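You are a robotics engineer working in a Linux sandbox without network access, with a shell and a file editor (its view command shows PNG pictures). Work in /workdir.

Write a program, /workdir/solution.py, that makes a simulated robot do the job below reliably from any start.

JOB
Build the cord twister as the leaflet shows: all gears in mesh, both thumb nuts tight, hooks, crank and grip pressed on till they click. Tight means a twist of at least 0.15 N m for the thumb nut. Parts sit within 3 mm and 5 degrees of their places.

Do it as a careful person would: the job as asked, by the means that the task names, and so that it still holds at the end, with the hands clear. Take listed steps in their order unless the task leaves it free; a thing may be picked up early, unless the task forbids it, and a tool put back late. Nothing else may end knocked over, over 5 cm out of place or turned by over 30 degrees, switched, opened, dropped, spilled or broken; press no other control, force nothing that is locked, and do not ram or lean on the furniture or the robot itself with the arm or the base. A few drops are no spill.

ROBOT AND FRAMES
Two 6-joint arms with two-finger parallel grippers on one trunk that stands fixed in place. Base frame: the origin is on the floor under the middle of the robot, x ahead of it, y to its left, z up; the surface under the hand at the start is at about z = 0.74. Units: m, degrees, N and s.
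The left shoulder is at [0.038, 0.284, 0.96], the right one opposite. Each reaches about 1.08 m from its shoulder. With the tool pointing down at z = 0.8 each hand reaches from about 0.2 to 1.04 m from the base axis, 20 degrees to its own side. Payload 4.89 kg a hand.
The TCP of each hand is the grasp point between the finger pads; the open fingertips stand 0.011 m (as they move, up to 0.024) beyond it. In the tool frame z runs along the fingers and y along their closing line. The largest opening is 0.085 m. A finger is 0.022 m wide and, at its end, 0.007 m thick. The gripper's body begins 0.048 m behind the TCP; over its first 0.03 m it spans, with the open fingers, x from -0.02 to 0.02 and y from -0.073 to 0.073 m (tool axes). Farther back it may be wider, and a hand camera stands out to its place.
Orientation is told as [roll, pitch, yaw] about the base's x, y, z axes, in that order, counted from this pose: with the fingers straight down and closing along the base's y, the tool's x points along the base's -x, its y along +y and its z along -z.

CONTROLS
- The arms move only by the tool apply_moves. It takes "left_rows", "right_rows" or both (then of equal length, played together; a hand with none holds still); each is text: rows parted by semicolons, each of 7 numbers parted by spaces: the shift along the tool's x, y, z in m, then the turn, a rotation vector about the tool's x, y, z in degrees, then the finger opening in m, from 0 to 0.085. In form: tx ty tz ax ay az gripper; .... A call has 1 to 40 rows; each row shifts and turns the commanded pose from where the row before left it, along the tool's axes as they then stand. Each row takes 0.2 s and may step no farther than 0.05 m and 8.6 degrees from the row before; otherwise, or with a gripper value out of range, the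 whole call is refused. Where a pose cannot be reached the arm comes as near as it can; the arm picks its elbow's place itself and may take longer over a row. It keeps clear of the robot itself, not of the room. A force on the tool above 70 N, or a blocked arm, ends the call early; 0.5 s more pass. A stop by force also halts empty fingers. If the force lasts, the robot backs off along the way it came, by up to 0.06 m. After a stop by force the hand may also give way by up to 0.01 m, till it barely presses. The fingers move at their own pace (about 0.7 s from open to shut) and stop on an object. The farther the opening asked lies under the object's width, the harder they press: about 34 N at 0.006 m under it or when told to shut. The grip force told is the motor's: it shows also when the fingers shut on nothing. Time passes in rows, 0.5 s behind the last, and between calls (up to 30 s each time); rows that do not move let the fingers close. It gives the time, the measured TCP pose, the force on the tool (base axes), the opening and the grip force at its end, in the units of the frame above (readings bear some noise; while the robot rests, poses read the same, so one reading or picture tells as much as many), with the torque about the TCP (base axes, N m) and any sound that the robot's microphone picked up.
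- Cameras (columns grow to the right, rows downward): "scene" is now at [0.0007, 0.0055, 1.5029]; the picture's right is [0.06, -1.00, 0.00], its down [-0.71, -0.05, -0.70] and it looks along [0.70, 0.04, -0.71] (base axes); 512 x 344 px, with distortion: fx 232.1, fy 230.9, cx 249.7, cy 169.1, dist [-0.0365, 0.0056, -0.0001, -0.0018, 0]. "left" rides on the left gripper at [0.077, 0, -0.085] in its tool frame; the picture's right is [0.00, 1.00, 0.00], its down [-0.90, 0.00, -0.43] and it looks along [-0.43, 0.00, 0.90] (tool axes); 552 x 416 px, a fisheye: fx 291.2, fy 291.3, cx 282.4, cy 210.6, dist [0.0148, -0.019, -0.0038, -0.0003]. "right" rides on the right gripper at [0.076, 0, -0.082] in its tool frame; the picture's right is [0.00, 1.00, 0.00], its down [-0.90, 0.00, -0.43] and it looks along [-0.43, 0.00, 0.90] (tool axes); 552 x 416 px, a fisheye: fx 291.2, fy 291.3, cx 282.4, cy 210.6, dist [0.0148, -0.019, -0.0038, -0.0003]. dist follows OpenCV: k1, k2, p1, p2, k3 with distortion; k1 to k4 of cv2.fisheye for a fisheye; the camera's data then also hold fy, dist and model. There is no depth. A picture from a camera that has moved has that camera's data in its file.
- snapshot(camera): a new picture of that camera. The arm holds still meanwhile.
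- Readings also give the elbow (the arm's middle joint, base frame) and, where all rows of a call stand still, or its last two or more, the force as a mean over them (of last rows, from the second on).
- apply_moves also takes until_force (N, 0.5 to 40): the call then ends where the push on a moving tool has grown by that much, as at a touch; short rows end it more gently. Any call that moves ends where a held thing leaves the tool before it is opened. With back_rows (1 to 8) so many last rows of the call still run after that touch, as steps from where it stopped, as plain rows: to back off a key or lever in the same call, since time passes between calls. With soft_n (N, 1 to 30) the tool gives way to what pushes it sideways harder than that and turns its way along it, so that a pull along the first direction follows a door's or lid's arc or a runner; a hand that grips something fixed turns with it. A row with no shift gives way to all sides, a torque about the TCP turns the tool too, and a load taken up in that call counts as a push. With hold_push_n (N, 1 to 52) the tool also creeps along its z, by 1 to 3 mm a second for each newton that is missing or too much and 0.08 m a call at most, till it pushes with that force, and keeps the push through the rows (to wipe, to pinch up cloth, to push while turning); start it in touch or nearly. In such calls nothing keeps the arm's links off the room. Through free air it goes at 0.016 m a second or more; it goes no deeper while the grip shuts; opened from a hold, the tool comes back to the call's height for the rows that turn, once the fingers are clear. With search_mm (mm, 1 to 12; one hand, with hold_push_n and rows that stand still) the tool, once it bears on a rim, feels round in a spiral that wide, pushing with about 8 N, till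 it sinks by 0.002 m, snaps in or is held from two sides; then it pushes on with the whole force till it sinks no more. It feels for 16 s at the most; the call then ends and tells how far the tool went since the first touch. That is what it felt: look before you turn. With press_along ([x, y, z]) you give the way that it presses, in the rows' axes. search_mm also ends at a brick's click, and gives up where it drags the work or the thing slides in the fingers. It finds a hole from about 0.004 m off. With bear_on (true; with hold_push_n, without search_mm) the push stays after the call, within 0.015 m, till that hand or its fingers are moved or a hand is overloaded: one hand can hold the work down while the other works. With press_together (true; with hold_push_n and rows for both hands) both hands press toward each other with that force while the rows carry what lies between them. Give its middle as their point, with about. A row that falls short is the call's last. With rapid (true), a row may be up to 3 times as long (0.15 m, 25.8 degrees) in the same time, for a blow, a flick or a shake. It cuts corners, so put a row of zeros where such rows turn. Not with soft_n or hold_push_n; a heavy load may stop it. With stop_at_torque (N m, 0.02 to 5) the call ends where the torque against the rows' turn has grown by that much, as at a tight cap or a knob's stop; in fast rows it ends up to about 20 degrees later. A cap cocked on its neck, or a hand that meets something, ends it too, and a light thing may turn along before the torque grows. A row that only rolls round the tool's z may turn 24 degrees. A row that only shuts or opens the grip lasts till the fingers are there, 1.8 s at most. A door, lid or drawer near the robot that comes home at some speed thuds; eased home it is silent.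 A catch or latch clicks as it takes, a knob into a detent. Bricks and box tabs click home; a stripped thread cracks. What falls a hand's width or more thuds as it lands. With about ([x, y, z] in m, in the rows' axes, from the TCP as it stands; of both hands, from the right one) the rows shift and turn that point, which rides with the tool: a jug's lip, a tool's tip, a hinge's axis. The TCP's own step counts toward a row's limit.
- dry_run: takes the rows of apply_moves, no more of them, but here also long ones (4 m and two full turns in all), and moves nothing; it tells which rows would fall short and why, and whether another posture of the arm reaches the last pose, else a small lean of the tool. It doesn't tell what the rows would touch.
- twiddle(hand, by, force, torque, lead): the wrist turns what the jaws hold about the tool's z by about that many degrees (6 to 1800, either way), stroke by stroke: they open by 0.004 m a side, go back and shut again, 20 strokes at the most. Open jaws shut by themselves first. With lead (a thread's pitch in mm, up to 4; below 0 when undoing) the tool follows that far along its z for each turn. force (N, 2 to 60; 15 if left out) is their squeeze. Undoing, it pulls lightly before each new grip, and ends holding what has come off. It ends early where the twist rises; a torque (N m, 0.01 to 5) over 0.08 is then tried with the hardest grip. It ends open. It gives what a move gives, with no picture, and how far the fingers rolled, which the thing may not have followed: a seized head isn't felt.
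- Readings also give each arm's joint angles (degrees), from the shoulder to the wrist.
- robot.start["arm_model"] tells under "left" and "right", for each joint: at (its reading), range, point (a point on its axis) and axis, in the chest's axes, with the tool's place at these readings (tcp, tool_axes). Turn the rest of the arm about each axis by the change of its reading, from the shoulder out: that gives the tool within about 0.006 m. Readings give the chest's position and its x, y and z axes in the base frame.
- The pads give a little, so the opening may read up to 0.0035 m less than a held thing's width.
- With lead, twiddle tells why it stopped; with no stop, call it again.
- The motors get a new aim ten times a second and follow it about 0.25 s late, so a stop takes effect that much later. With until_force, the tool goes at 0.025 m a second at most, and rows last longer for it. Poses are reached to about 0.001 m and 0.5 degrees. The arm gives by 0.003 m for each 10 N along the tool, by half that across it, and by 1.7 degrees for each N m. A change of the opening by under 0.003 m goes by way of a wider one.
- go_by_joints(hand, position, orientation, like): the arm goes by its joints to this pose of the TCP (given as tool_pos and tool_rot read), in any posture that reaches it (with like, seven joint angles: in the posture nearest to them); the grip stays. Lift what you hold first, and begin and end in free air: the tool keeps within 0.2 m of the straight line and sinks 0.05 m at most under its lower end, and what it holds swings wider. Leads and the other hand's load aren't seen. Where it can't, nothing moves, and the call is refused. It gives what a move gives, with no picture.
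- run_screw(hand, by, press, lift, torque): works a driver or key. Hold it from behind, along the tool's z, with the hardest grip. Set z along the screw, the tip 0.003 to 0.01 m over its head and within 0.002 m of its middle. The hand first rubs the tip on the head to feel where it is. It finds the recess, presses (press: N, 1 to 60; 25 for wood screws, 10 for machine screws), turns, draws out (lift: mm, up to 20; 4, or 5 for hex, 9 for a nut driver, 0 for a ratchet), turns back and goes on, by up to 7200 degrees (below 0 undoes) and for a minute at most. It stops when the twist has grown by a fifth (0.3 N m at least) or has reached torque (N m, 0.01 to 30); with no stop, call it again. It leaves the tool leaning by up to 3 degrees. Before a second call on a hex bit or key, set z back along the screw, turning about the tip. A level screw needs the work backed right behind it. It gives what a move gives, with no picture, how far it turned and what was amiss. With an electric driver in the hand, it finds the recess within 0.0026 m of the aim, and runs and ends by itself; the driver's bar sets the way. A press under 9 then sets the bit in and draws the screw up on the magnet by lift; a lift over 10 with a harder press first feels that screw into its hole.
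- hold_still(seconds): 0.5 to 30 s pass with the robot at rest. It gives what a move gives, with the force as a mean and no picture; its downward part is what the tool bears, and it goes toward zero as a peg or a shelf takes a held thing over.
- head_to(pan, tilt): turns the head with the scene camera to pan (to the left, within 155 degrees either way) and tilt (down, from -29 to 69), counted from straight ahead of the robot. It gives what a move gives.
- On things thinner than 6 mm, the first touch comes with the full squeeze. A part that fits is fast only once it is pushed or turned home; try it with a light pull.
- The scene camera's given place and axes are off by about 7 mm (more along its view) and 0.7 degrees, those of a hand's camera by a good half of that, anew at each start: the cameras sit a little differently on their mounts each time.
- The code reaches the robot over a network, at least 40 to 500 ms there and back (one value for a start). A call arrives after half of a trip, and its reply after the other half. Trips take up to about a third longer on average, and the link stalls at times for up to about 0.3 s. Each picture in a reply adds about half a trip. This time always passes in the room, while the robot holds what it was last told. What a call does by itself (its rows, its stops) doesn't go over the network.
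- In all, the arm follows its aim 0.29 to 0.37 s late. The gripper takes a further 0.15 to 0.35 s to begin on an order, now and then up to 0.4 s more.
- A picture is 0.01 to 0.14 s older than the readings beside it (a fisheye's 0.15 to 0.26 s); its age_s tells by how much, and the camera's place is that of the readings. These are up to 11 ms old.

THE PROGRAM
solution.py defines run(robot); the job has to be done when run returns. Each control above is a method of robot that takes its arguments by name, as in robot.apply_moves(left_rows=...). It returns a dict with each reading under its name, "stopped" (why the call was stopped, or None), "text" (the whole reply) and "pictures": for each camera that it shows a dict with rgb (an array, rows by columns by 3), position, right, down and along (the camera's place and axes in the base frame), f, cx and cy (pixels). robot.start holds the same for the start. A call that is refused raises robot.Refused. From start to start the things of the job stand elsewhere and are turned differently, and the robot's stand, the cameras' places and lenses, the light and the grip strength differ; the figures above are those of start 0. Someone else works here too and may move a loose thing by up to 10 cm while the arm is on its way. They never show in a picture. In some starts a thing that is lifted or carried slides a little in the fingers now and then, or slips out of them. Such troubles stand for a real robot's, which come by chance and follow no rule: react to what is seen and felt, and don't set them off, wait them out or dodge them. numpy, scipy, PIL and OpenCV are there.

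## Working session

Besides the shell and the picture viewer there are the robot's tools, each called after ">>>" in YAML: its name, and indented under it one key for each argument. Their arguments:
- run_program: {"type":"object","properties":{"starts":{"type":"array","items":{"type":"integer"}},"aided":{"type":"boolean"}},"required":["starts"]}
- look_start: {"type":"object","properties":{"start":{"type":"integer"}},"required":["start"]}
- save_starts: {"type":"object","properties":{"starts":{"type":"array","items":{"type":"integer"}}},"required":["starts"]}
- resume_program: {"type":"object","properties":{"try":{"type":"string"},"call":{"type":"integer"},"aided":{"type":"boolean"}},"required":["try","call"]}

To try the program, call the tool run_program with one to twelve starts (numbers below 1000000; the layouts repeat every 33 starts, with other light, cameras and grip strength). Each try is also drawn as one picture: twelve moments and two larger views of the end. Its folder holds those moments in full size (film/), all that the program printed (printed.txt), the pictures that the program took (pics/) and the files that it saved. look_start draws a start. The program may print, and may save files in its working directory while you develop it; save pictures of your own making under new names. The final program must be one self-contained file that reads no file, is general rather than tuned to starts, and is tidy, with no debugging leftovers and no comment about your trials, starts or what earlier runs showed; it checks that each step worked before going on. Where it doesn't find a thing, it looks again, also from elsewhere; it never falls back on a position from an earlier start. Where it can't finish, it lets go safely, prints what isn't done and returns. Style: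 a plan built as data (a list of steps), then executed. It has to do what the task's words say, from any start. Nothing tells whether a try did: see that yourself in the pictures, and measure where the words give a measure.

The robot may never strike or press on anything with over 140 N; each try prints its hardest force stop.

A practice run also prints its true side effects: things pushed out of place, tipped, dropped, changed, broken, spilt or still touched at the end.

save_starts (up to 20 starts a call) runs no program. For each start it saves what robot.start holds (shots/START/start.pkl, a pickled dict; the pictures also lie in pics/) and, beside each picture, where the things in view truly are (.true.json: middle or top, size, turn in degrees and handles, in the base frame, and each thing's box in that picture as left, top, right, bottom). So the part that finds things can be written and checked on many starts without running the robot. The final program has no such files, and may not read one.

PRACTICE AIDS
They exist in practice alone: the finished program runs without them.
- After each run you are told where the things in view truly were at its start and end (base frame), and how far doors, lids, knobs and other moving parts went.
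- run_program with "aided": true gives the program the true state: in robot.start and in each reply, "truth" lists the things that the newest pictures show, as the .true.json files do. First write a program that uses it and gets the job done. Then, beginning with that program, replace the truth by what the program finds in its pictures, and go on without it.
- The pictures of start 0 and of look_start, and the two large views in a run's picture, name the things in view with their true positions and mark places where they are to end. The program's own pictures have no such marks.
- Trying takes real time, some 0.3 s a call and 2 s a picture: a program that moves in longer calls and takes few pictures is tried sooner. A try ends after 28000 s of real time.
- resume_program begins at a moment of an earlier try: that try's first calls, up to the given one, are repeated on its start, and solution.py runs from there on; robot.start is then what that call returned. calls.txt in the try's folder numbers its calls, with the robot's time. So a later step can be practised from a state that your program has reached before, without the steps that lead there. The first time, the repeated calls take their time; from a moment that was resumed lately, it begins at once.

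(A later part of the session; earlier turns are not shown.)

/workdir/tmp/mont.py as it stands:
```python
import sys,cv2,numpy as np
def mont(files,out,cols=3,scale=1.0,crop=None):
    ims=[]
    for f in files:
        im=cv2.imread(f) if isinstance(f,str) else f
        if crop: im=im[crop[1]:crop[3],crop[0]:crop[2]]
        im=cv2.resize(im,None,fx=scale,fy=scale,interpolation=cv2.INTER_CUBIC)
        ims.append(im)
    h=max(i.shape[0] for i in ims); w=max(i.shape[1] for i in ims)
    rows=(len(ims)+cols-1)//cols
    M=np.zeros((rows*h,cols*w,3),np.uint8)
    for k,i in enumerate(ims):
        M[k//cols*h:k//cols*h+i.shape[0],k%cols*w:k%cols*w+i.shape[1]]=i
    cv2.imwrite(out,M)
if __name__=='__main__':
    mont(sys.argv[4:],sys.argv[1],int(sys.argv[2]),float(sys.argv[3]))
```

View /workdir/tmp/m.png

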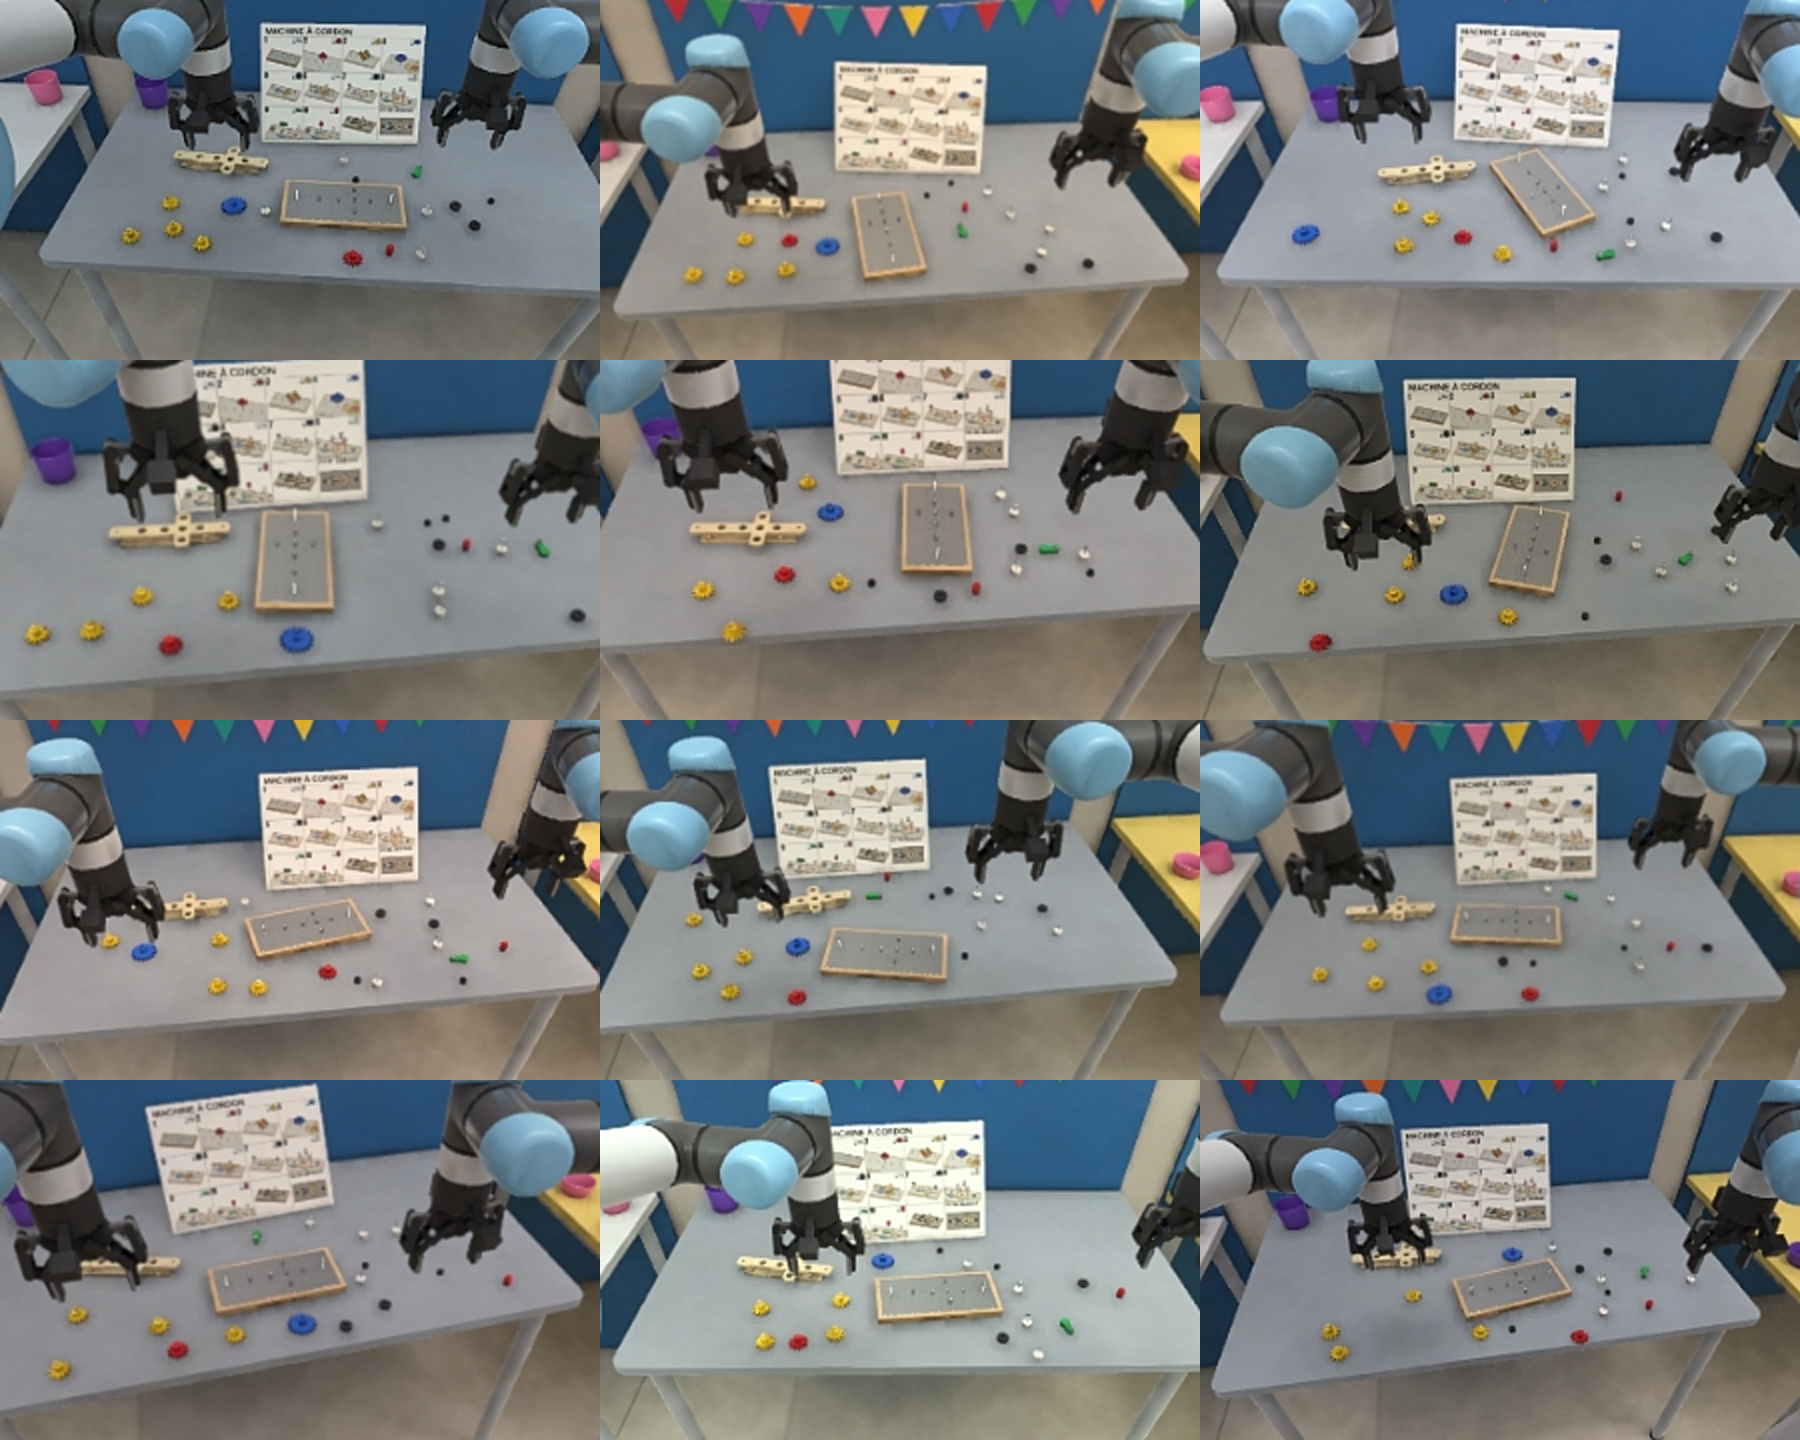

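```bash
cd /workdir; mkdir -p src; cat > src/geo.py <<'E'
import numpy as np, cv2, math
from scipy.spatial.transform import Rotation as Rot
R0=np.diag([-1.,1.,-1.])
def rpy2R(rpy):
    return Rot.from_euler('xyz',rpy,degrees=True).as_matrix()@R0
def R2rpy(R):
    return Rot.from_matrix(R@R0.T).as_euler('xyz',degrees=True)
class Cam:
    def __init__(s,p):
        s.rgb=p.get('rgb'); s.o=np.array(p['position'],float)
        M=np.array([p['right'],p['down'],p['along']],float).T
        u,_,vt=np.linalg.svd(M); s.R=u@vt
        s.f=p['f']; s.fy=p.get('fy',p['f']); s.cx=p['cx']; s.cy=p['cy']; s.d=np.array(p.get('dist',[0]*5),float); s.fish=p.get('model')=='fisheye'
    def project(s,P):
        P=np.asarray(P,float); q=(P-s.o)@s.R
        x,y,z=q[...,0],q[...,1],q[...,2]
        if s.fish:
            r=np.hypot(x,y)+1e-12; t=np.arctan2(r,z); t2=t*t; k=s.d
            td=t*(1+t2*(k[0]+t2*(k[1]+t2*(k[2]+t2*k[3]))))
            a,b=td*x/r,td*y/r
        else:
            x=x/z;y=y/z;r2=x*x+y*y;k1,k2,p1,p2,k3=s.d
            g=1+r2*(k1+r2*(k2+r2*k3))
            a=x*g+2*p1*x*y+p2*(r2+2*x*x); b=y*g+p1*(r2+2*y*y)+2*p2*x*y
        return np.stack([s.f*a+s.cx,s.fy*b+s.cy],-1)
    def ray(s,uv):
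        uv=np.asarray(uv,float); a=(uv[...,0]-s.cx)/s.f; b=(uv[...,1]-s.cy)/s.fy
        if s.fish:
            td=np.hypot(a,b)+1e-12; t=td.copy(); k=s.d
            for _ in range(10):
                t2=t*t; t=td/(1+t2*(k[0]+t2*(k[1]+t2*(k[2]+t2*k[3]))))
            q=np.stack([np.sin(t)*a/td,np.sin(t)*b/td,np.cos(t)],-1)
        else:
            x,y=a.copy(),b.copy();k1,k2,p1,p2,k3=s.d
            for _ in range(10):
                r2=x*x+y*y; g=1+r2*(k1+r2*(k2+r2*k3))
                x,y=(a-2*p1*x*y-p2*(r2+2*x*x))/g,(b-p1*(r2+2*y*y)-2*p2*x*y)/g
            q=np.stack([x,y,np.ones_like(x)],-1); q/=np.linalg.norm(q,axis=-1,keepdims=True)
        return q@s.R.T
    def hit(s,uv,z):
        r=s.ray(uv); t=(z-s.o[2])/r[...,2]
        return s.o+r*t[...,None]
def load(path):
    import json
    d=json.load(open(path.replace('.png','.json'))); d['rgb']=cv2.imread(path)[...,::-1].copy()
    return Cam(d)
def triangulate(obs):
    A=np.zeros((3,3));b=np.zeros(3)
    for c,uv in obs:
        r=c.ray(np.array(uv,float)); M=np.eye(3)-np.outer(r,r); A+=M; b+=M@c.o
    return np.linalg.solve(A,b)
E
python3 - <<'E'
import sys; sys.path.insert(0,'/workdir/src')
from geo import *
c=load('/workdir/shots/0/pics/000_scene.png'); l=load('/workdir/shots/0/pics/000_left.png'); r=load('/workdir/shots/0/pics/000_right.png')
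for uv in [(231,131),(309,132)]: print(c.hit(np.array(uv,float),0.74))
print(r.hit(np.array([282,334.]),0.74), l.hit(np.array([270,344.]),0.74))
for uv in [(230,71),(312,72)]:
    for z in (0.95,1.0,1.05): print(c.hit(np.array(uv,float),z))
E
```

```text
[1.04631218 0.1761477  0.74      ]
[ 1.06571935 -0.25514286  0.74      ]
[ 1.03256092 -0.25117057  0.74      ] [1.02175585 0.1653875  0.74      ]
[1.35108972 0.20709772 0.95      ]
[1.22897092 0.18886678 1.        ]
[1.10685212 0.17063584 1.05      ]
[ 1.37229424 -0.27225988  0.95      ]
[ 1.24825786 -0.24714143  1.        ]
[ 1.12422149 -0.22202297  1.05      ]
```

```bash
cd /workdir; cat > src/xlib.py <<'E'
class Arm:
    def __init__(s,robot,hand):
        s.robot=robot; s.h=hand; s.take(robot.start); s.w=0.085
    def take(s,r):
        s.r=r; s.p=np.array(r[s.h+'_tool_pos'],float); s.R=rpy2R(r[s.h+'_tool_rot'])
    def rows(s,way,step=0.045,turn=8.0):
        p,R=s.p,s.R; out=[]
        for (q,Q,w) in way:
            q=np.array(q,float); rv=Rot.from_matrix(R.T@Q).as_rotvec()
            n=max(1,int(np.ceil(max(np.linalg.norm(q-p)/step,np.degrees(np.linalg.norm(rv))/turn))))
            d=(q-p)/n; dR=Rot.from_rotvec(rv/n).as_matrix()
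            for i in range(n):
                t=R.T@d; out.append(' '.join('%.5f'%v for v in [*t,*np.degrees(rv/n),w])); R=R@dR
            p=q
        return out
    def go(s,p,R=None,w=None,step=0.045,**kw):
        if w is not None: s.w=w
        rows=s.rows([(p,s.R if R is None else R,s.w)],step)
        for i in range(0,len(rows),40):
            r=s.robot.apply_moves(**{s.h+'_rows':';'.join(rows[i:i+40])},**kw)
        s.take(r); return r
    def snap(s):
        return s.robot.snapshot(camera=s.h)
def yawR(a): return rpy2R([0,0,a])
E
cat > tmp/x1.py <<'E'
def run(robot):
    A=Arm(robot,'right'); L=Arm(robot,'left')
    r=L.go([0.6,0.45,1.05]); print(r['text']); print(list(r['pictures']))
    R=rpy2R([0,-45,0])
    for z in (0.99,0.90,0.85):
      for y in ((-0.19,-0.09,0.01,0.11) if z!=0.90 else (0.11,0.01,-0.09,-0.19)):
        x=0.99+(z-0.85)*0.25
        r=A.go([x,y,z],R); print(np.round([x,y,z],3),r['right_tool_pos'],r['right_tool_rot'],r['stopped'],r['time_s'],list(r['pictures']))
        r=A.snap(); print(r['time_s'])
    print(r['text'])
E
cat src/geo.py src/xlib.py tmp/x1.py > solution.py
```

```text
(no output)
```

>>> run_program:
  starts: [0]
  aided: true

```text
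start 0: the program crashed; ended at 5 s after 3 calls; force stops 0; side effects: none; picture: runs/003_start0/film.png
truly, at the start (base frame, m): twister base middle [0.778, -0.05, 0.766], turned -90.0 degrees; idler gear middle [0.625, -0.071, 0.751], turned -89.0 degrees; large gear middle [0.764, 0.203, 0.755], turned -148.0 degrees; hook gear middle [0.679, 0.322, 0.755], turned -61.0 degrees; hook gear middle [0.651, 0.41, 0.755], turned 126.0 degrees; hook gear middle [0.642, 0.251, 0.755], turned 79.0 degrees; hook gear middle [0.76, 0.35, 0.755], turned -83.0 degrees; spacer middle [0.877, -0.082, 0.745], turned -123.0 degrees; spacer middle [0.824, -0.404, 0.745], turned 31.0 degrees; cross plate middle [0.912, 0.259, 0.76], turned -94.0 degrees; thumb nut middle [0.736, -0.347, 0.747], turned 175.0 degrees; thumb nut middle [0.796, -0.313, 0.747], turned -22.0 degrees; cord hook middle [0.745, 0.127, 0.759], turned 96.0 degrees; cord hook middle [0.642, -0.216, 0.759], turned -179.0 degrees; cord hook middle [0.77, -0.243, 0.759], turned 151.0 degrees; crank middle [0.917, -0.239, 0.75], turned -26.0 degrees
truly, at the end (base frame, m): twister base middle [0.778, -0.05, 0.766], turned -90.0 degrees; idler gear middle [0.625, -0.071, 0.751], turned -89.0 degrees; large gear middle [0.764, 0.203, 0.755], turned -148.0 degrees; hook gear middle [0.679, 0.322, 0.755], turned -61.0 degrees; hook gear middle [0.651, 0.41, 0.755], turned 126.0 degrees; hook gear middle [0.642, 0.251, 0.755], turned 79.0 degrees; hook gear middle [0.76, 0.35, 0.755], turned -83.0 degrees; spacer middle [0.877, -0.082, 0.745], turned -123.0 degrees; spacer middle [0.824, -0.404, 0.745], turned 31.0 degrees; cross plate middle [0.912, 0.259, 0.76], turned -94.0 degrees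; thumb nut middle [0.736, -0.347, 0.747], turned 175.0 degrees; thumb nut middle [0.796, -0.313, 0.747], turned -22.0 degrees; cord hook middle [0.745, 0.127, 0.759], turned 96.0 degrees; cord hook middle [0.642, -0.216, 0.759], turned -179.0 degrees; cord hook middle [0.945, -0.052, 0.759], turned 150.0 degrees; cord hook middle [0.77, -0.243, 0.759], turned 151.0 degrees
time_s: 2.0
left_tool_pos: [0.6028, 0.4505, 1.0478]
left_tool_rot: [-0.2, -0.1, 0.0]
left_force: [0.1, -0.7, 0.2]
left_wrist_torque: [-0.03, -0.02, 0.0]
left_width: 0.085
left_grasp_force: 0.0
left_joint angles: [-17.6, 6.2, 0.0, 97.5, 103.7, 89.8, -17.6]
left_elbow: [0.1046, 0.4264, 1.3801]
right_tool_pos: [0.6845, -0.2516, 1.0163]
right_tool_rot: [0.0, 0.0, 0.0]
right_force: [0.2, 0.2, -0.7]
right_wrist_torque: [0.0, -0.02, 0.0]
right_width: 0.085
right_grasp_force: 0.1
right_joint angles: [3.1, 21.1, 0.0, 83.4, 104.5, 90.0, 3.1]
right_elbow: [0.2117, -0.4058, 1.3549]
left joints allow a turn about the tool's z of: [150.0, -190.0]
chest position: [0.0, 0.0001, 0.9599]
chest axes: [[1.0, 0.0001, 0.0], [-0.0001, 1.0, 0.0], [0.0, 0.0, 1.0]]
head pan, tilt: [3.7, 45.3]
[]
[ 1.025 -0.19   0.99 ] [1.0268, -0.186, 0.9902] [0.1, -44.5, -0.2] None 4.4 []
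Traceback (most recent call last):
  File "solution.py", line 84, in run
    r=A.snap(); print(r['time_s'])
                      ~^^^^^^^^^^
KeyError: 'time_s'
```

```bash
cd /workdir; sed -i "s/r=A.snap(); print(r\['time_s'\])/r=A.snap()/" tmp/x1.py; sed -i "s/^    print(r\['text'\])$/    print(r['text'],r.keys())/" tmp/x1.py; cat src/geo.py src/xlib.py tmp/x1.py > solution.py; ls -R runs/003_start0; cat runs/003_start0/calls.txt
```

```text
runs/003_start0:
calls.txt
film
film.png
pics
printed.txt
solution.py

runs/003_start0/film:
00_0s.png
01_0s.png
02_0s.png
03_0s.png
04_0s.png
05_0s.png
06_5s.png
07_5s.png
08_5s.png
09_5s.png
10_5s.png
11_5s.png

runs/003_start0/pics:
000_left.json
000_left.png
000_right.json
000_right.png
000_scene.json
000_scene.png
003_right.json
003_right.png
1 2.0 s apply_moves
2 4.4 s apply_moves
3 4.5 s snapshot
```

>>> run_program:
  starts: [0]
  aided: true

```text
start 0: the program ran to its end; ended at 21 s after 25 calls; force stops 0; side effects: none; picture: runs/004_start0/film.png
truly, at the start (base frame, m): twister base middle [0.778, -0.05, 0.766], turned -90.0 degrees; idler gear middle [0.625, -0.071, 0.751], turned -89.0 degrees; large gear middle [0.764, 0.203, 0.755], turned -148.0 degrees; hook gear middle [0.679, 0.322, 0.755], turned -61.0 degrees; hook gear middle [0.651, 0.41, 0.755], turned 126.0 degrees; hook gear middle [0.642, 0.251, 0.755], turned 79.0 degrees; hook gear middle [0.76, 0.35, 0.755], turned -83.0 degrees; spacer middle [0.877, -0.082, 0.745], turned -123.0 degrees; spacer middle [0.824, -0.404, 0.745], turned 31.0 degrees; cross plate middle [0.912, 0.259, 0.76], turned -94.0 degrees; thumb nut middle [0.736, -0.347, 0.747], turned 175.0 degrees; thumb nut middle [0.796, -0.313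, 0.747], turned -22.0 degrees; cord hook middle [0.745, 0.127, 0.759], turned 96.0 degrees; cord hook middle [0.642, -0.216, 0.759], turned -179.0 degrees; cord hook middle [0.77, -0.243, 0.759], turned 151.0 degrees; crank middle [0.917, -0.239, 0.75], turned -26.0 degrees
truly, at the end (base frame, m): twister base middle [0.778, -0.05, 0.766], turned -90.0 degrees; idler gear middle [0.625, -0.071, 0.751], turned -89.0 degrees; large gear middle [0.764, 0.203, 0.755], turned -148.0 degrees; hook gear middle [0.679, 0.322, 0.755], turned -61.0 degrees; hook gear middle [0.651, 0.41, 0.755], turned 126.0 degrees; hook gear middle [0.642, 0.251, 0.755], turned 79.0 degrees; hook gear middle [0.76, 0.35, 0.755], turned -83.0 degrees; spacer middle [0.877, -0.082, 0.745], turned -123.0 degrees; spacer middle [0.824, -0.404, 0.745], turned 31.0 degrees; cross plate middle [0.912, 0.259, 0.76], turned -94.0 degrees; thumb nut middle [0.736, -0.347, 0.747], turned 175.0 degrees; thumb nut middle [0.796, -0.313, 0.747], turned -22.0 degrees; cord hook middle [0.745, 0.127, 0.759], turned 96.0 degrees; cord hook middle [0.642, -0.216, 0.759], turned -179.0 degrees; cord hook middle [0.945, -0.052, 0.759], turned 150.0 degrees; cord hook middle [0.77, -0.243, 0.759], turned 151.0 degrees
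time_s: 2.0
left_tool_pos: [0.6024, 0.451, 1.0475]
left_tool_rot: [-0.2, -0.1, 0.0]
left_force: [0.1, -0.7, 0.2]
left_wrist_torque: [-0.03, -0.02, 0.0]
left_width: 0.085
left_grasp_force: 0.0
left_joint angles: [-17.6, 6.1, 0.0, 97.6, 103.8, 89.8, -17.6]
left_elbow: [0.1036, 0.4264, 1.3801]
right_tool_pos: [0.6846, -0.2513, 1.0163]
right_tool_rot: [0.0, 0.0, 0.0]
right_force: [0.2, 0.2, -0.7]
right_wrist_torque: [0.0, -0.02, 0.0]
right_width: 0.085
right_grasp_force: 0.1
right_joint angles: [3.1, 21.1, 0.0, 83.3, 104.5, 90.0, 3.1]
right_elbow: [0.2117, -0.4058, 1.3549]
left joints allow a turn about the tool's z of: [150.0, -190.0]
chest position: [0.0, 0.0001, 0.9599]
chest axes: [[1.0, 0.0001, 0.0], [-0.0001, 1.0, 0.0], [0.0, 0.0, 1.0]]
head pan, tilt: [3.7, 45.3]
[]
[ 1.025 -0.19   0.99 ] [1.0262, -0.1861, 0.9903] [0.3, -44.5, -0.3] None 4.4 []
[ 1.025 -0.09   0.99 ] [1.0235, -0.0925, 0.9894] [-0.4, -45.2, 0.2] None 6.0 []
[1.025 0.01  0.99 ] [1.024, -0.015, 0.9884] [0.5, -45.5, -0.3] None 7.8 []
[1.025 0.11  0.99 ] [1.023, -0.0118, 0.9885] [0.5, -45.6, -0.3] None 9.0 []
[1.002 0.11  0.9  ] [1.0172, 0.0026, 0.9781] [0.5, -45.5, 0.2] None 10.2 []
[1.002 0.01  0.9  ] [1.0055, 0.0101, 0.8994] [-0.2, -45.3, 0.1] None 11.6 []
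[ 1.002 -0.09   0.9  ] [1.0015, -0.0893, 0.8991] [-0.1, -45.2, 0.2] None 13.2 []
[ 1.002 -0.19   0.9  ] [0.9986, -0.1955, 0.8997] [0.4, -44.8, -0.3] None 14.9 []
[ 0.99 -0.19  0.85] [0.9912, -0.1873, 0.8504] [-0.4, -44.7, 0.2] None 16.2 []
[ 0.99 -0.09  0.85] [0.9898, -0.0915, 0.8477] [-0.3, -45.2, 0.1] None 17.9 []
[0.99 0.01 0.85] [0.9921, 0.0116, 0.8521] [0.5, -44.8, -0.4] None 19.5 []
[0.99 0.11 0.85] [0.9891, 0.0672, 0.8519] [0.5, -44.8, -0.4] None 21.0 []
taken dict_keys(['stopped', 'text', 'taken', 'truth', 'pictures'])
```

```bash
cd /workdir; ls runs/004_start0/pics/*.png; python3 - <<'E'
import sys,glob; sys.path.insert(0,'/workdir/tmp')
from mont import *
fs=sorted(glob.glob('/workdir/runs/004_start0/pics/0*_right.png'))[1:]
mont([cv2.imread(f)[::-1,::-1] for f in fs],'/workdir/tmp/m.png',3,1.0)
E
```

```text
runs/004_start0/pics/000_left.png
runs/004_start0/pics/000_right.png
runs/004_start0/pics/000_scene.png
runs/004_start0/pics/003_right.png
runs/004_start0/pics/006_right.png
runs/004_start0/pics/008_right.png
runs/004_start0/pics/010_right.png
runs/004_start0/pics/012_right.png
runs/004_start0/pics/015_right.png
runs/004_start0/pics/017_right.png
runs/004_start0/pics/019_right.png
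runs/004_start0/pics/021_right.png
runs/004_start0/pics/024_right.png
runs/004_start0/pics/026_right.png
runs/004_start0/pics/028_right.png
```

View /workdir/tmp/m.png

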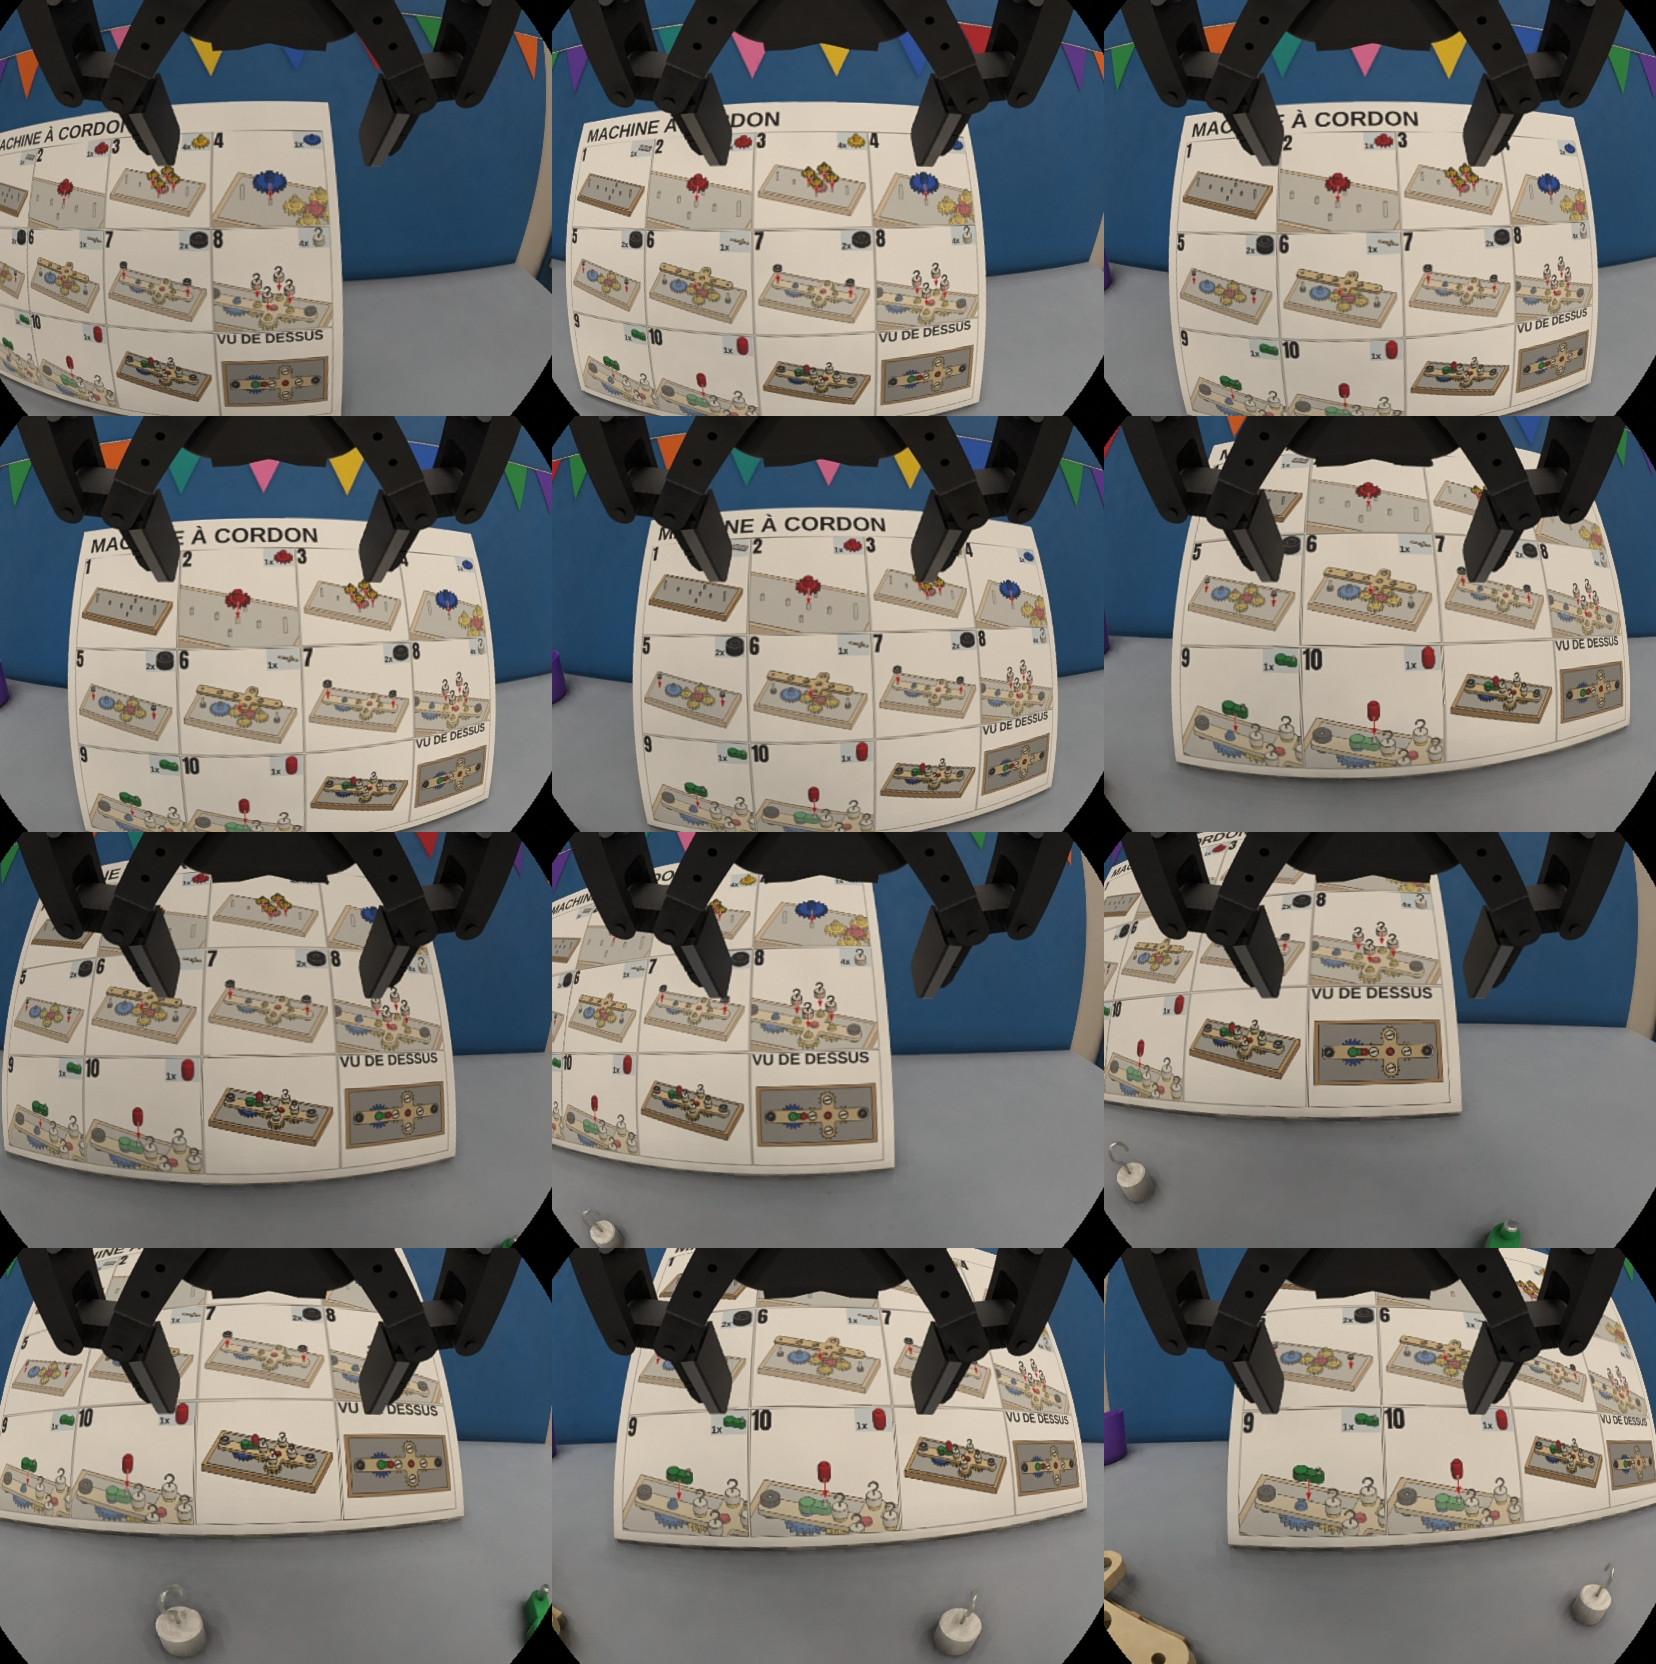

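```bash
cd /workdir; python3 - <<'E'
import sys,glob; sys.path.insert(0,'/workdir/tmp'); sys.path.insert(0,'/workdir/src')
from mont import *; from geo import *
fs=sorted(glob.glob('/workdir/runs/004_start0/pics/0*_right.png'))[1:]
C=[load(f) for f in fs]
def uv(k,x,y): return (C[k],(551-(x-552*(k%3)),415-(y-416*(k//3))))
TR=triangulate([uv(0,328,103),uv(3,471,534),uv(4,1030,527)])
TL=triangulate([uv(2,1184,118),uv(3,84,533),uv(1,582,122)])
BR=triangulate([uv(8,1462,1112),uv(7,894,1166),uv(6,455,1157),uv(9,463,1516)])
BL=triangulate([uv(10,614,1538),uv(11,1228,1545),uv(5,1176,761)])
print(TR,TL,BR,BL)
W,H=1800,1290
u,v=np.meshgrid(np.linspace(0,1,W),np.linspace(0,1,H))
P=(TL*(1-u[...,None])+TR*u[...,None])*(1-v[...,None])+(BL*(1-u[...,None])+BR*u[...,None])*v[...,None]
acc=np.zeros((H,W,3));ws=np.zeros((H,W))
for c in C:
    p=c.project(P).astype(np.float32)
    im=cv2.remap(c.rgb,p[...,0],p[...,1],cv2.INTER_LANCZOS4)
    m=np.ones(c.rgb.shape[:2],np.float32); m[245:]=0; m[:3]=0;m[:,:20]=0;m[:,-20:]=0
    m=cv2.remap(m,p[...,0],p[...,1],cv2.INTER_LINEAR)
    w=m*(0.15/np.linalg.norm(P-c.o,axis=-1))**24
    acc+=im*w[...,None]; ws+=w
out=(acc/(ws[...,None]+1e-20)).clip(0,255).astype(np.uint8)
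cv2.imwrite('tmp/leaflet.png',out[...,::-1])
E
```

```text
[ 1.19986333 -0.24342729  0.99676161] [1.16650703 0.17191723 0.99815692] [ 1.04984651 -0.25200092  0.73703728] [1.02242943 0.16700655 0.73971059]
```

View /workdir/tmp/leaflet.png

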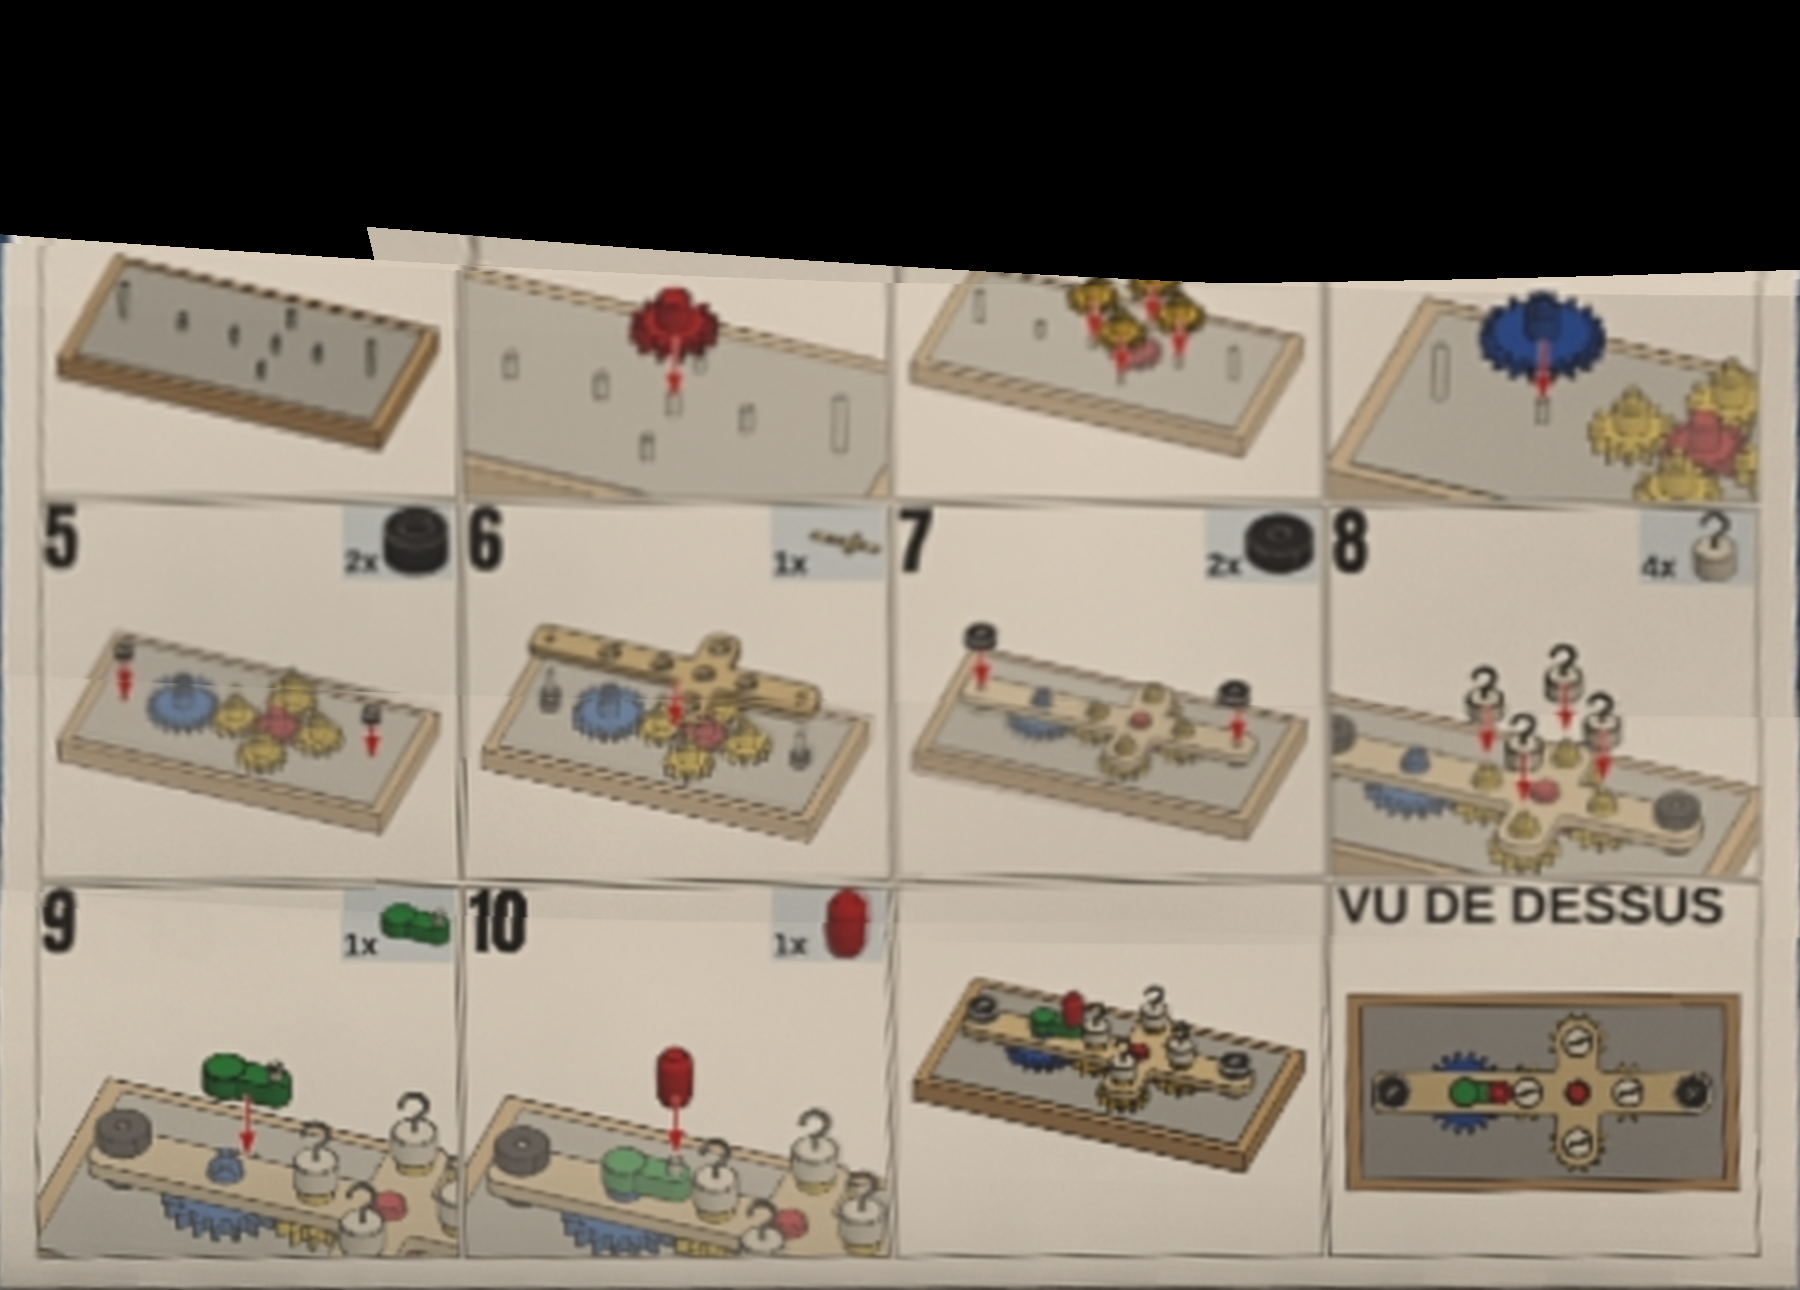

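```bash
cd /workdir; cat > tmp/x2.py <<'E'
import json
def run(robot):
    A=Arm(robot,'right'); L=Arm(robot,'left')
    def look(H,name,t,yaw=0,pitch=0,d=0.05,back=0.02):
        R=rpy2R([0,pitch,yaw])
        p=np.array(t)-R[:,2]*d-R[:,0]*back
        H.go(p+[0,0,0.03],R); H.go(p,R); H.go(p,R); r=H.snap()
        c=r['pictures'][H.h]; print(name,yaw,pitch,H.r['stopped'],np.round(H.p-p,4),np.round(Cam(c).project(np.array(t)),1))
        cv2.imwrite(f'{name}_{yaw}_{pitch}.png',c['rgb'][...,::-1])
        json.dump({k:(v.tolist() if hasattr(v,'tolist') else v) for k,v in c.items() if k!='rgb'},open(f'{name}_{yaw}_{pitch}.json','w'))
    for n,t in [('hg',[0.679,0.322,0.76]),('lg',[0.764,0.203,0.76]),('id',[0.625,-0.071,0.755])]:
        if n=='id': A.go([0.68,-0.4,1.0])
        for yaw,pitch in [(0,25),(0,0),(0,-35),(-60,-35),(-90,0)]:
            look(L,n,t,yaw,pitch,d=0.04 if pitch>=0 else 0.035)
        L.go(L.p+[0,0,0.08])
    for n,t in [('pl',[0.912,0.259,0.765]),('plA',[0.912,0.32,0.765]),('plB',[0.912,0.2,0.765])]:
        for yaw,pitch in [(0,25),(0,-40)]:
            look(L,n,t,yaw,pitch,d=0.07)
    L.go([0.6,0.4,1.0],yawR(0))
    for n,t in [('base',[0.778,-0.05,0.775]),('baseA',[0.778,-0.11,0.775]),('baseB',[0.778,0.01,0.775])]:
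        for yaw,pitch in [(0,25),(0,0),(0,-35),(80,0)]:
            look(A,n,t,yaw,pitch,d=0.11 if n=='base' else 0.06)
    for n,t in [('sp',[0.824,-0.404,0.75]),('nut',[0.736,-0.347,0.75]),('hook',[0.77,-0.243,0.76]),('crank',[0.917,-0.239,0.75]),('grip',[0.642,-0.145,0.755])]:
        for yaw,pitch in [(0,25),(0,0),(0,-35),(60,-35),(90,0)]:
            look(A,n,t,yaw,pitch,d=0.045)
        A.go(A.p+[0,0,0.08])
E
cat src/geo.py src/xlib.py tmp/x2.py > solution.py
```

```text
(no output)
```

>>> run_program:
  starts: [0]
  aided: true

```text
start 0: the program ran to its end; ended at 274 s after 242 calls; force stops 0; side effects: none; picture: runs/005_start0/film.png
truly, at the start (base frame, m): twister base middle [0.778, -0.05, 0.766], turned -90.0 degrees; idler gear middle [0.625, -0.071, 0.751], turned -89.0 degrees; large gear middle [0.764, 0.203, 0.755], turned -148.0 degrees; hook gear middle [0.679, 0.322, 0.755], turned -61.0 degrees; hook gear middle [0.651, 0.41, 0.755], turned 126.0 degrees; hook gear middle [0.642, 0.251, 0.755], turned 79.0 degrees; hook gear middle [0.76, 0.35, 0.755], turned -83.0 degrees; spacer middle [0.877, -0.082, 0.745], turned -123.0 degrees; spacer middle [0.824, -0.404, 0.745], turned 31.0 degrees; cross plate middle [0.912, 0.259, 0.76], turned -94.0 degrees; thumb nut middle [0.736, -0.347, 0.747], turned 175.0 degrees; thumb nut middle [0.796, -0.313, 0.747], turned -22.0 degrees; cord hook middle [0.745, 0.127, 0.759], turned 96.0 degrees; cord hook middle [0.642, -0.216, 0.759], turned -179.0 degrees; cord hook middle [0.77, -0.243, 0.759], turned 151.0 degrees; crank middle [0.917, -0.239, 0.75], turned -26.0 degrees
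truly, at the end (base frame, m): twister base middle [0.778, -0.05, 0.766], turned -90.0 degrees; idler gear middle [0.625, -0.071, 0.751], turned -89.0 degrees; large gear middle [0.764, 0.203, 0.755], turned -148.0 degrees; hook gear middle [0.679, 0.322, 0.755], turned -61.0 degrees; hook gear middle [0.651, 0.41, 0.755], turned 126.0 degrees; hook gear middle [0.642, 0.251, 0.755], turned 79.0 degrees; hook gear middle [0.76, 0.35, 0.755], turned -83.0 degrees; spacer middle [0.877, -0.082, 0.745], turned -123.0 degrees; cross plate middle [0.912, 0.259, 0.76], turned -94.0 degrees; thumb nut middle [0.736, -0.347, 0.747], turned 175.0 degrees; thumb nut middle [0.796, -0.313, 0.747], turned -22.0 degrees; cord hook middle [0.745, 0.127, 0.759], turned 96.0 degrees; cord hook middle [0.642, -0.216, 0.759], turned -179.0 degrees; cord hook middle [0.945, -0.052, 0.759], turned 150.0 degrees; cord hook middle [0.77, -0.243, 0.759], turned 151.0 degrees; crank middle [0.917, -0.239, 0.75], turned -26.0 degrees
-0.0007 -0.0008 -0.0017] [282.1 214.3]
id -60 -35 None [-0.0002  0.     -0.0002] [282.4 211.7]
id -90 0 None [ 0.0005  0.0005 -0.0002] [282.4 207.9]
pl 0 25 None [-0.1094 -0.1068  0.0348] [457.  246.2]
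pl 0 -40 None [ 0.0004  0.0005 -0.0005] [279.7 183.4]
plA 0 25 None [-0.0228 -0.0137  0.024 ] [304.8 186.3]
plA 0 -40 None [ 0.0014  0.0001 -0.0004] [281.  183.1]
plB 0 25 None [-0.0265  0.0357  0.0217] [222.5 189.3]
plB 0 -40 None [ 0.0001 -0.0005 -0.0008] [281.4 184.5]
base 0 25 None [-0.0291 -0.0582  0.0388] [352.6 193.1]
base 0 0 None [-0.0005  0.     -0.0002] [281.4 163.6]
base 0 -35 None [-0.0002 -0.0003 -0.0007] [281.4 163.1]
base 80 0 None [-0.0005 -0.0006 -0.0016] [283.5 163. ]
baseA 0 25 None [-0.0063  0.0023  0.0116] [281.1 197.6]
baseA 0 0 None [-0.0001  0.0002  0.    ] [280.5 188.9]
baseA 0 -35 None [-0.0011 -0.0008 -0.0007] [282.6 190.9]
baseA 80 0 None [-0.0002  0.001  -0.0001] [282.4 187.2]
baseB 0 25 None [-0.0172 -0.0354  0.0222] [344.9 233.1]
baseB 0 0 None [-0.0002  0.001  -0.001 ] [280.1 189.6]
baseB 0 -35 None [0.0002 0.0004 0.0002] [281.5 188.1]
baseB 80 0 None [-0.0003 -0.0007 -0.0006] [282.8 190. ]
sp 0 25 None [0.0001 0.0002 0.001 ] [281.  199.9]
sp 0 0 None [-0.0007  0.0003 -0.0007] [281.1 202.3]
sp 0 -35 None [-0.0006 -0.0015 -0.0009] [284.3 201.9]
sp 60 -35 None [ 0.0004  0.0012 -0.0001] [282.7 199. ]
sp 90 0 None [-0.0007 -0.0005  0.0002] [282.7 201.2]
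nut 0 25 None [ 0.0007 -0.0001 -0.0015] [281.2 199. ]
nut 0 0 None [0.0005 0.0001 0.0008] [281.9 198.4]
nut 0 -35 None [-0.0009  0.0002  0.0004] [281.2 200.7]
nut 60 -35 None [0.     0.0012 0.0003] [282. 199.]
nut 90 0 None [-0.0003  0.0002  0.0007] [282.5 199.4]
hook 0 25 None [ 0.001   0.0011 -0.0014] [279.  198.5]
hook 0 0 None [ 0.0011 -0.0004 -0.0001] [283.2 198.4]
hook 0 -35 None [-0.0011  0.0002 -0.0004] [281.4 201.8]
hook 60 -35 None [-0.0006  0.0005 -0.0007] [280.6 201.5]
hook 90 0 None [-0.0004 -0.0004 -0.0006] [282.1 201. ]
crank 0 25 None [-0.0707  0.0063  0.0523] [238.3 273.4]
crank 0 0 None [-0.0004 -0.0009  0.001 ] [282.5 199.5]
crank 0 -35 None [ 0.0009  0.     -0.0008] [281.5 200. ]
crank 60 -35 None [ 0.0007 -0.0001  0.0002] [284.3 198.8]
crank 90 0 None [ 0.0002  0.0002 -0.0003] [283.1 200.1]
grip 0 25 None [ 0.0007  0.     -0.0005] [281.7 198.9]
grip 0 0 None [-0.0005 -0.0004 -0.0009] [282.4 202.2]
grip 0 -35 None [-0.0005  0.0007  0.0008] [280.  199.5]
grip 60 -35 None [-0.0002  0.0004 -0.0001] [281.7 199.9]
grip 90 0 None [0.0008 0.0003 0.001 ] [283.9 199. ]
```

```bash
cd /workdir; ls runs/005_start0 | head -20; python3 - <<'E'
import sys,glob; sys.path.insert(0,'/workdir/tmp')
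from mont import *
d='/workdir/runs/005_start0/'
ims=[]
for n in ['hg','lg','id']:
    for v in ['0_25','0_0','0_-35','-60_-35']:
        ims.append(cv2.imread(d+f'{n}_{v}.png')[::-1,::-1][115:295,180:360])
mont(ims,'/workdir/tmp/m.png',4,2.5)
ims=[]
for n in ['sp','nut','hook','crank','grip']:
    for v in ['0_25','0_0','0_-35','60_-35','90_0']:
        ims.append(cv2.imread(d+f'{n}_{v}.png')[::-1,::-1][155:275,210:330])
mont(ims,'/workdir/tmp/m2.png',5,3)
E
```

```text
baseA_0_-35.json
baseA_0_-35.png
baseA_0_0.json
baseA_0_0.png
baseA_0_25.json
baseA_0_25.png
baseA_80_0.json
baseA_80_0.png
baseB_0_-35.json
baseB_0_-35.png
baseB_0_0.json
baseB_0_0.png
baseB_0_25.json
baseB_0_25.png
baseB_80_0.json
baseB_80_0.png
base_0_-35.json
base_0_-35.png
base_0_0.json
base_0_0.png
```

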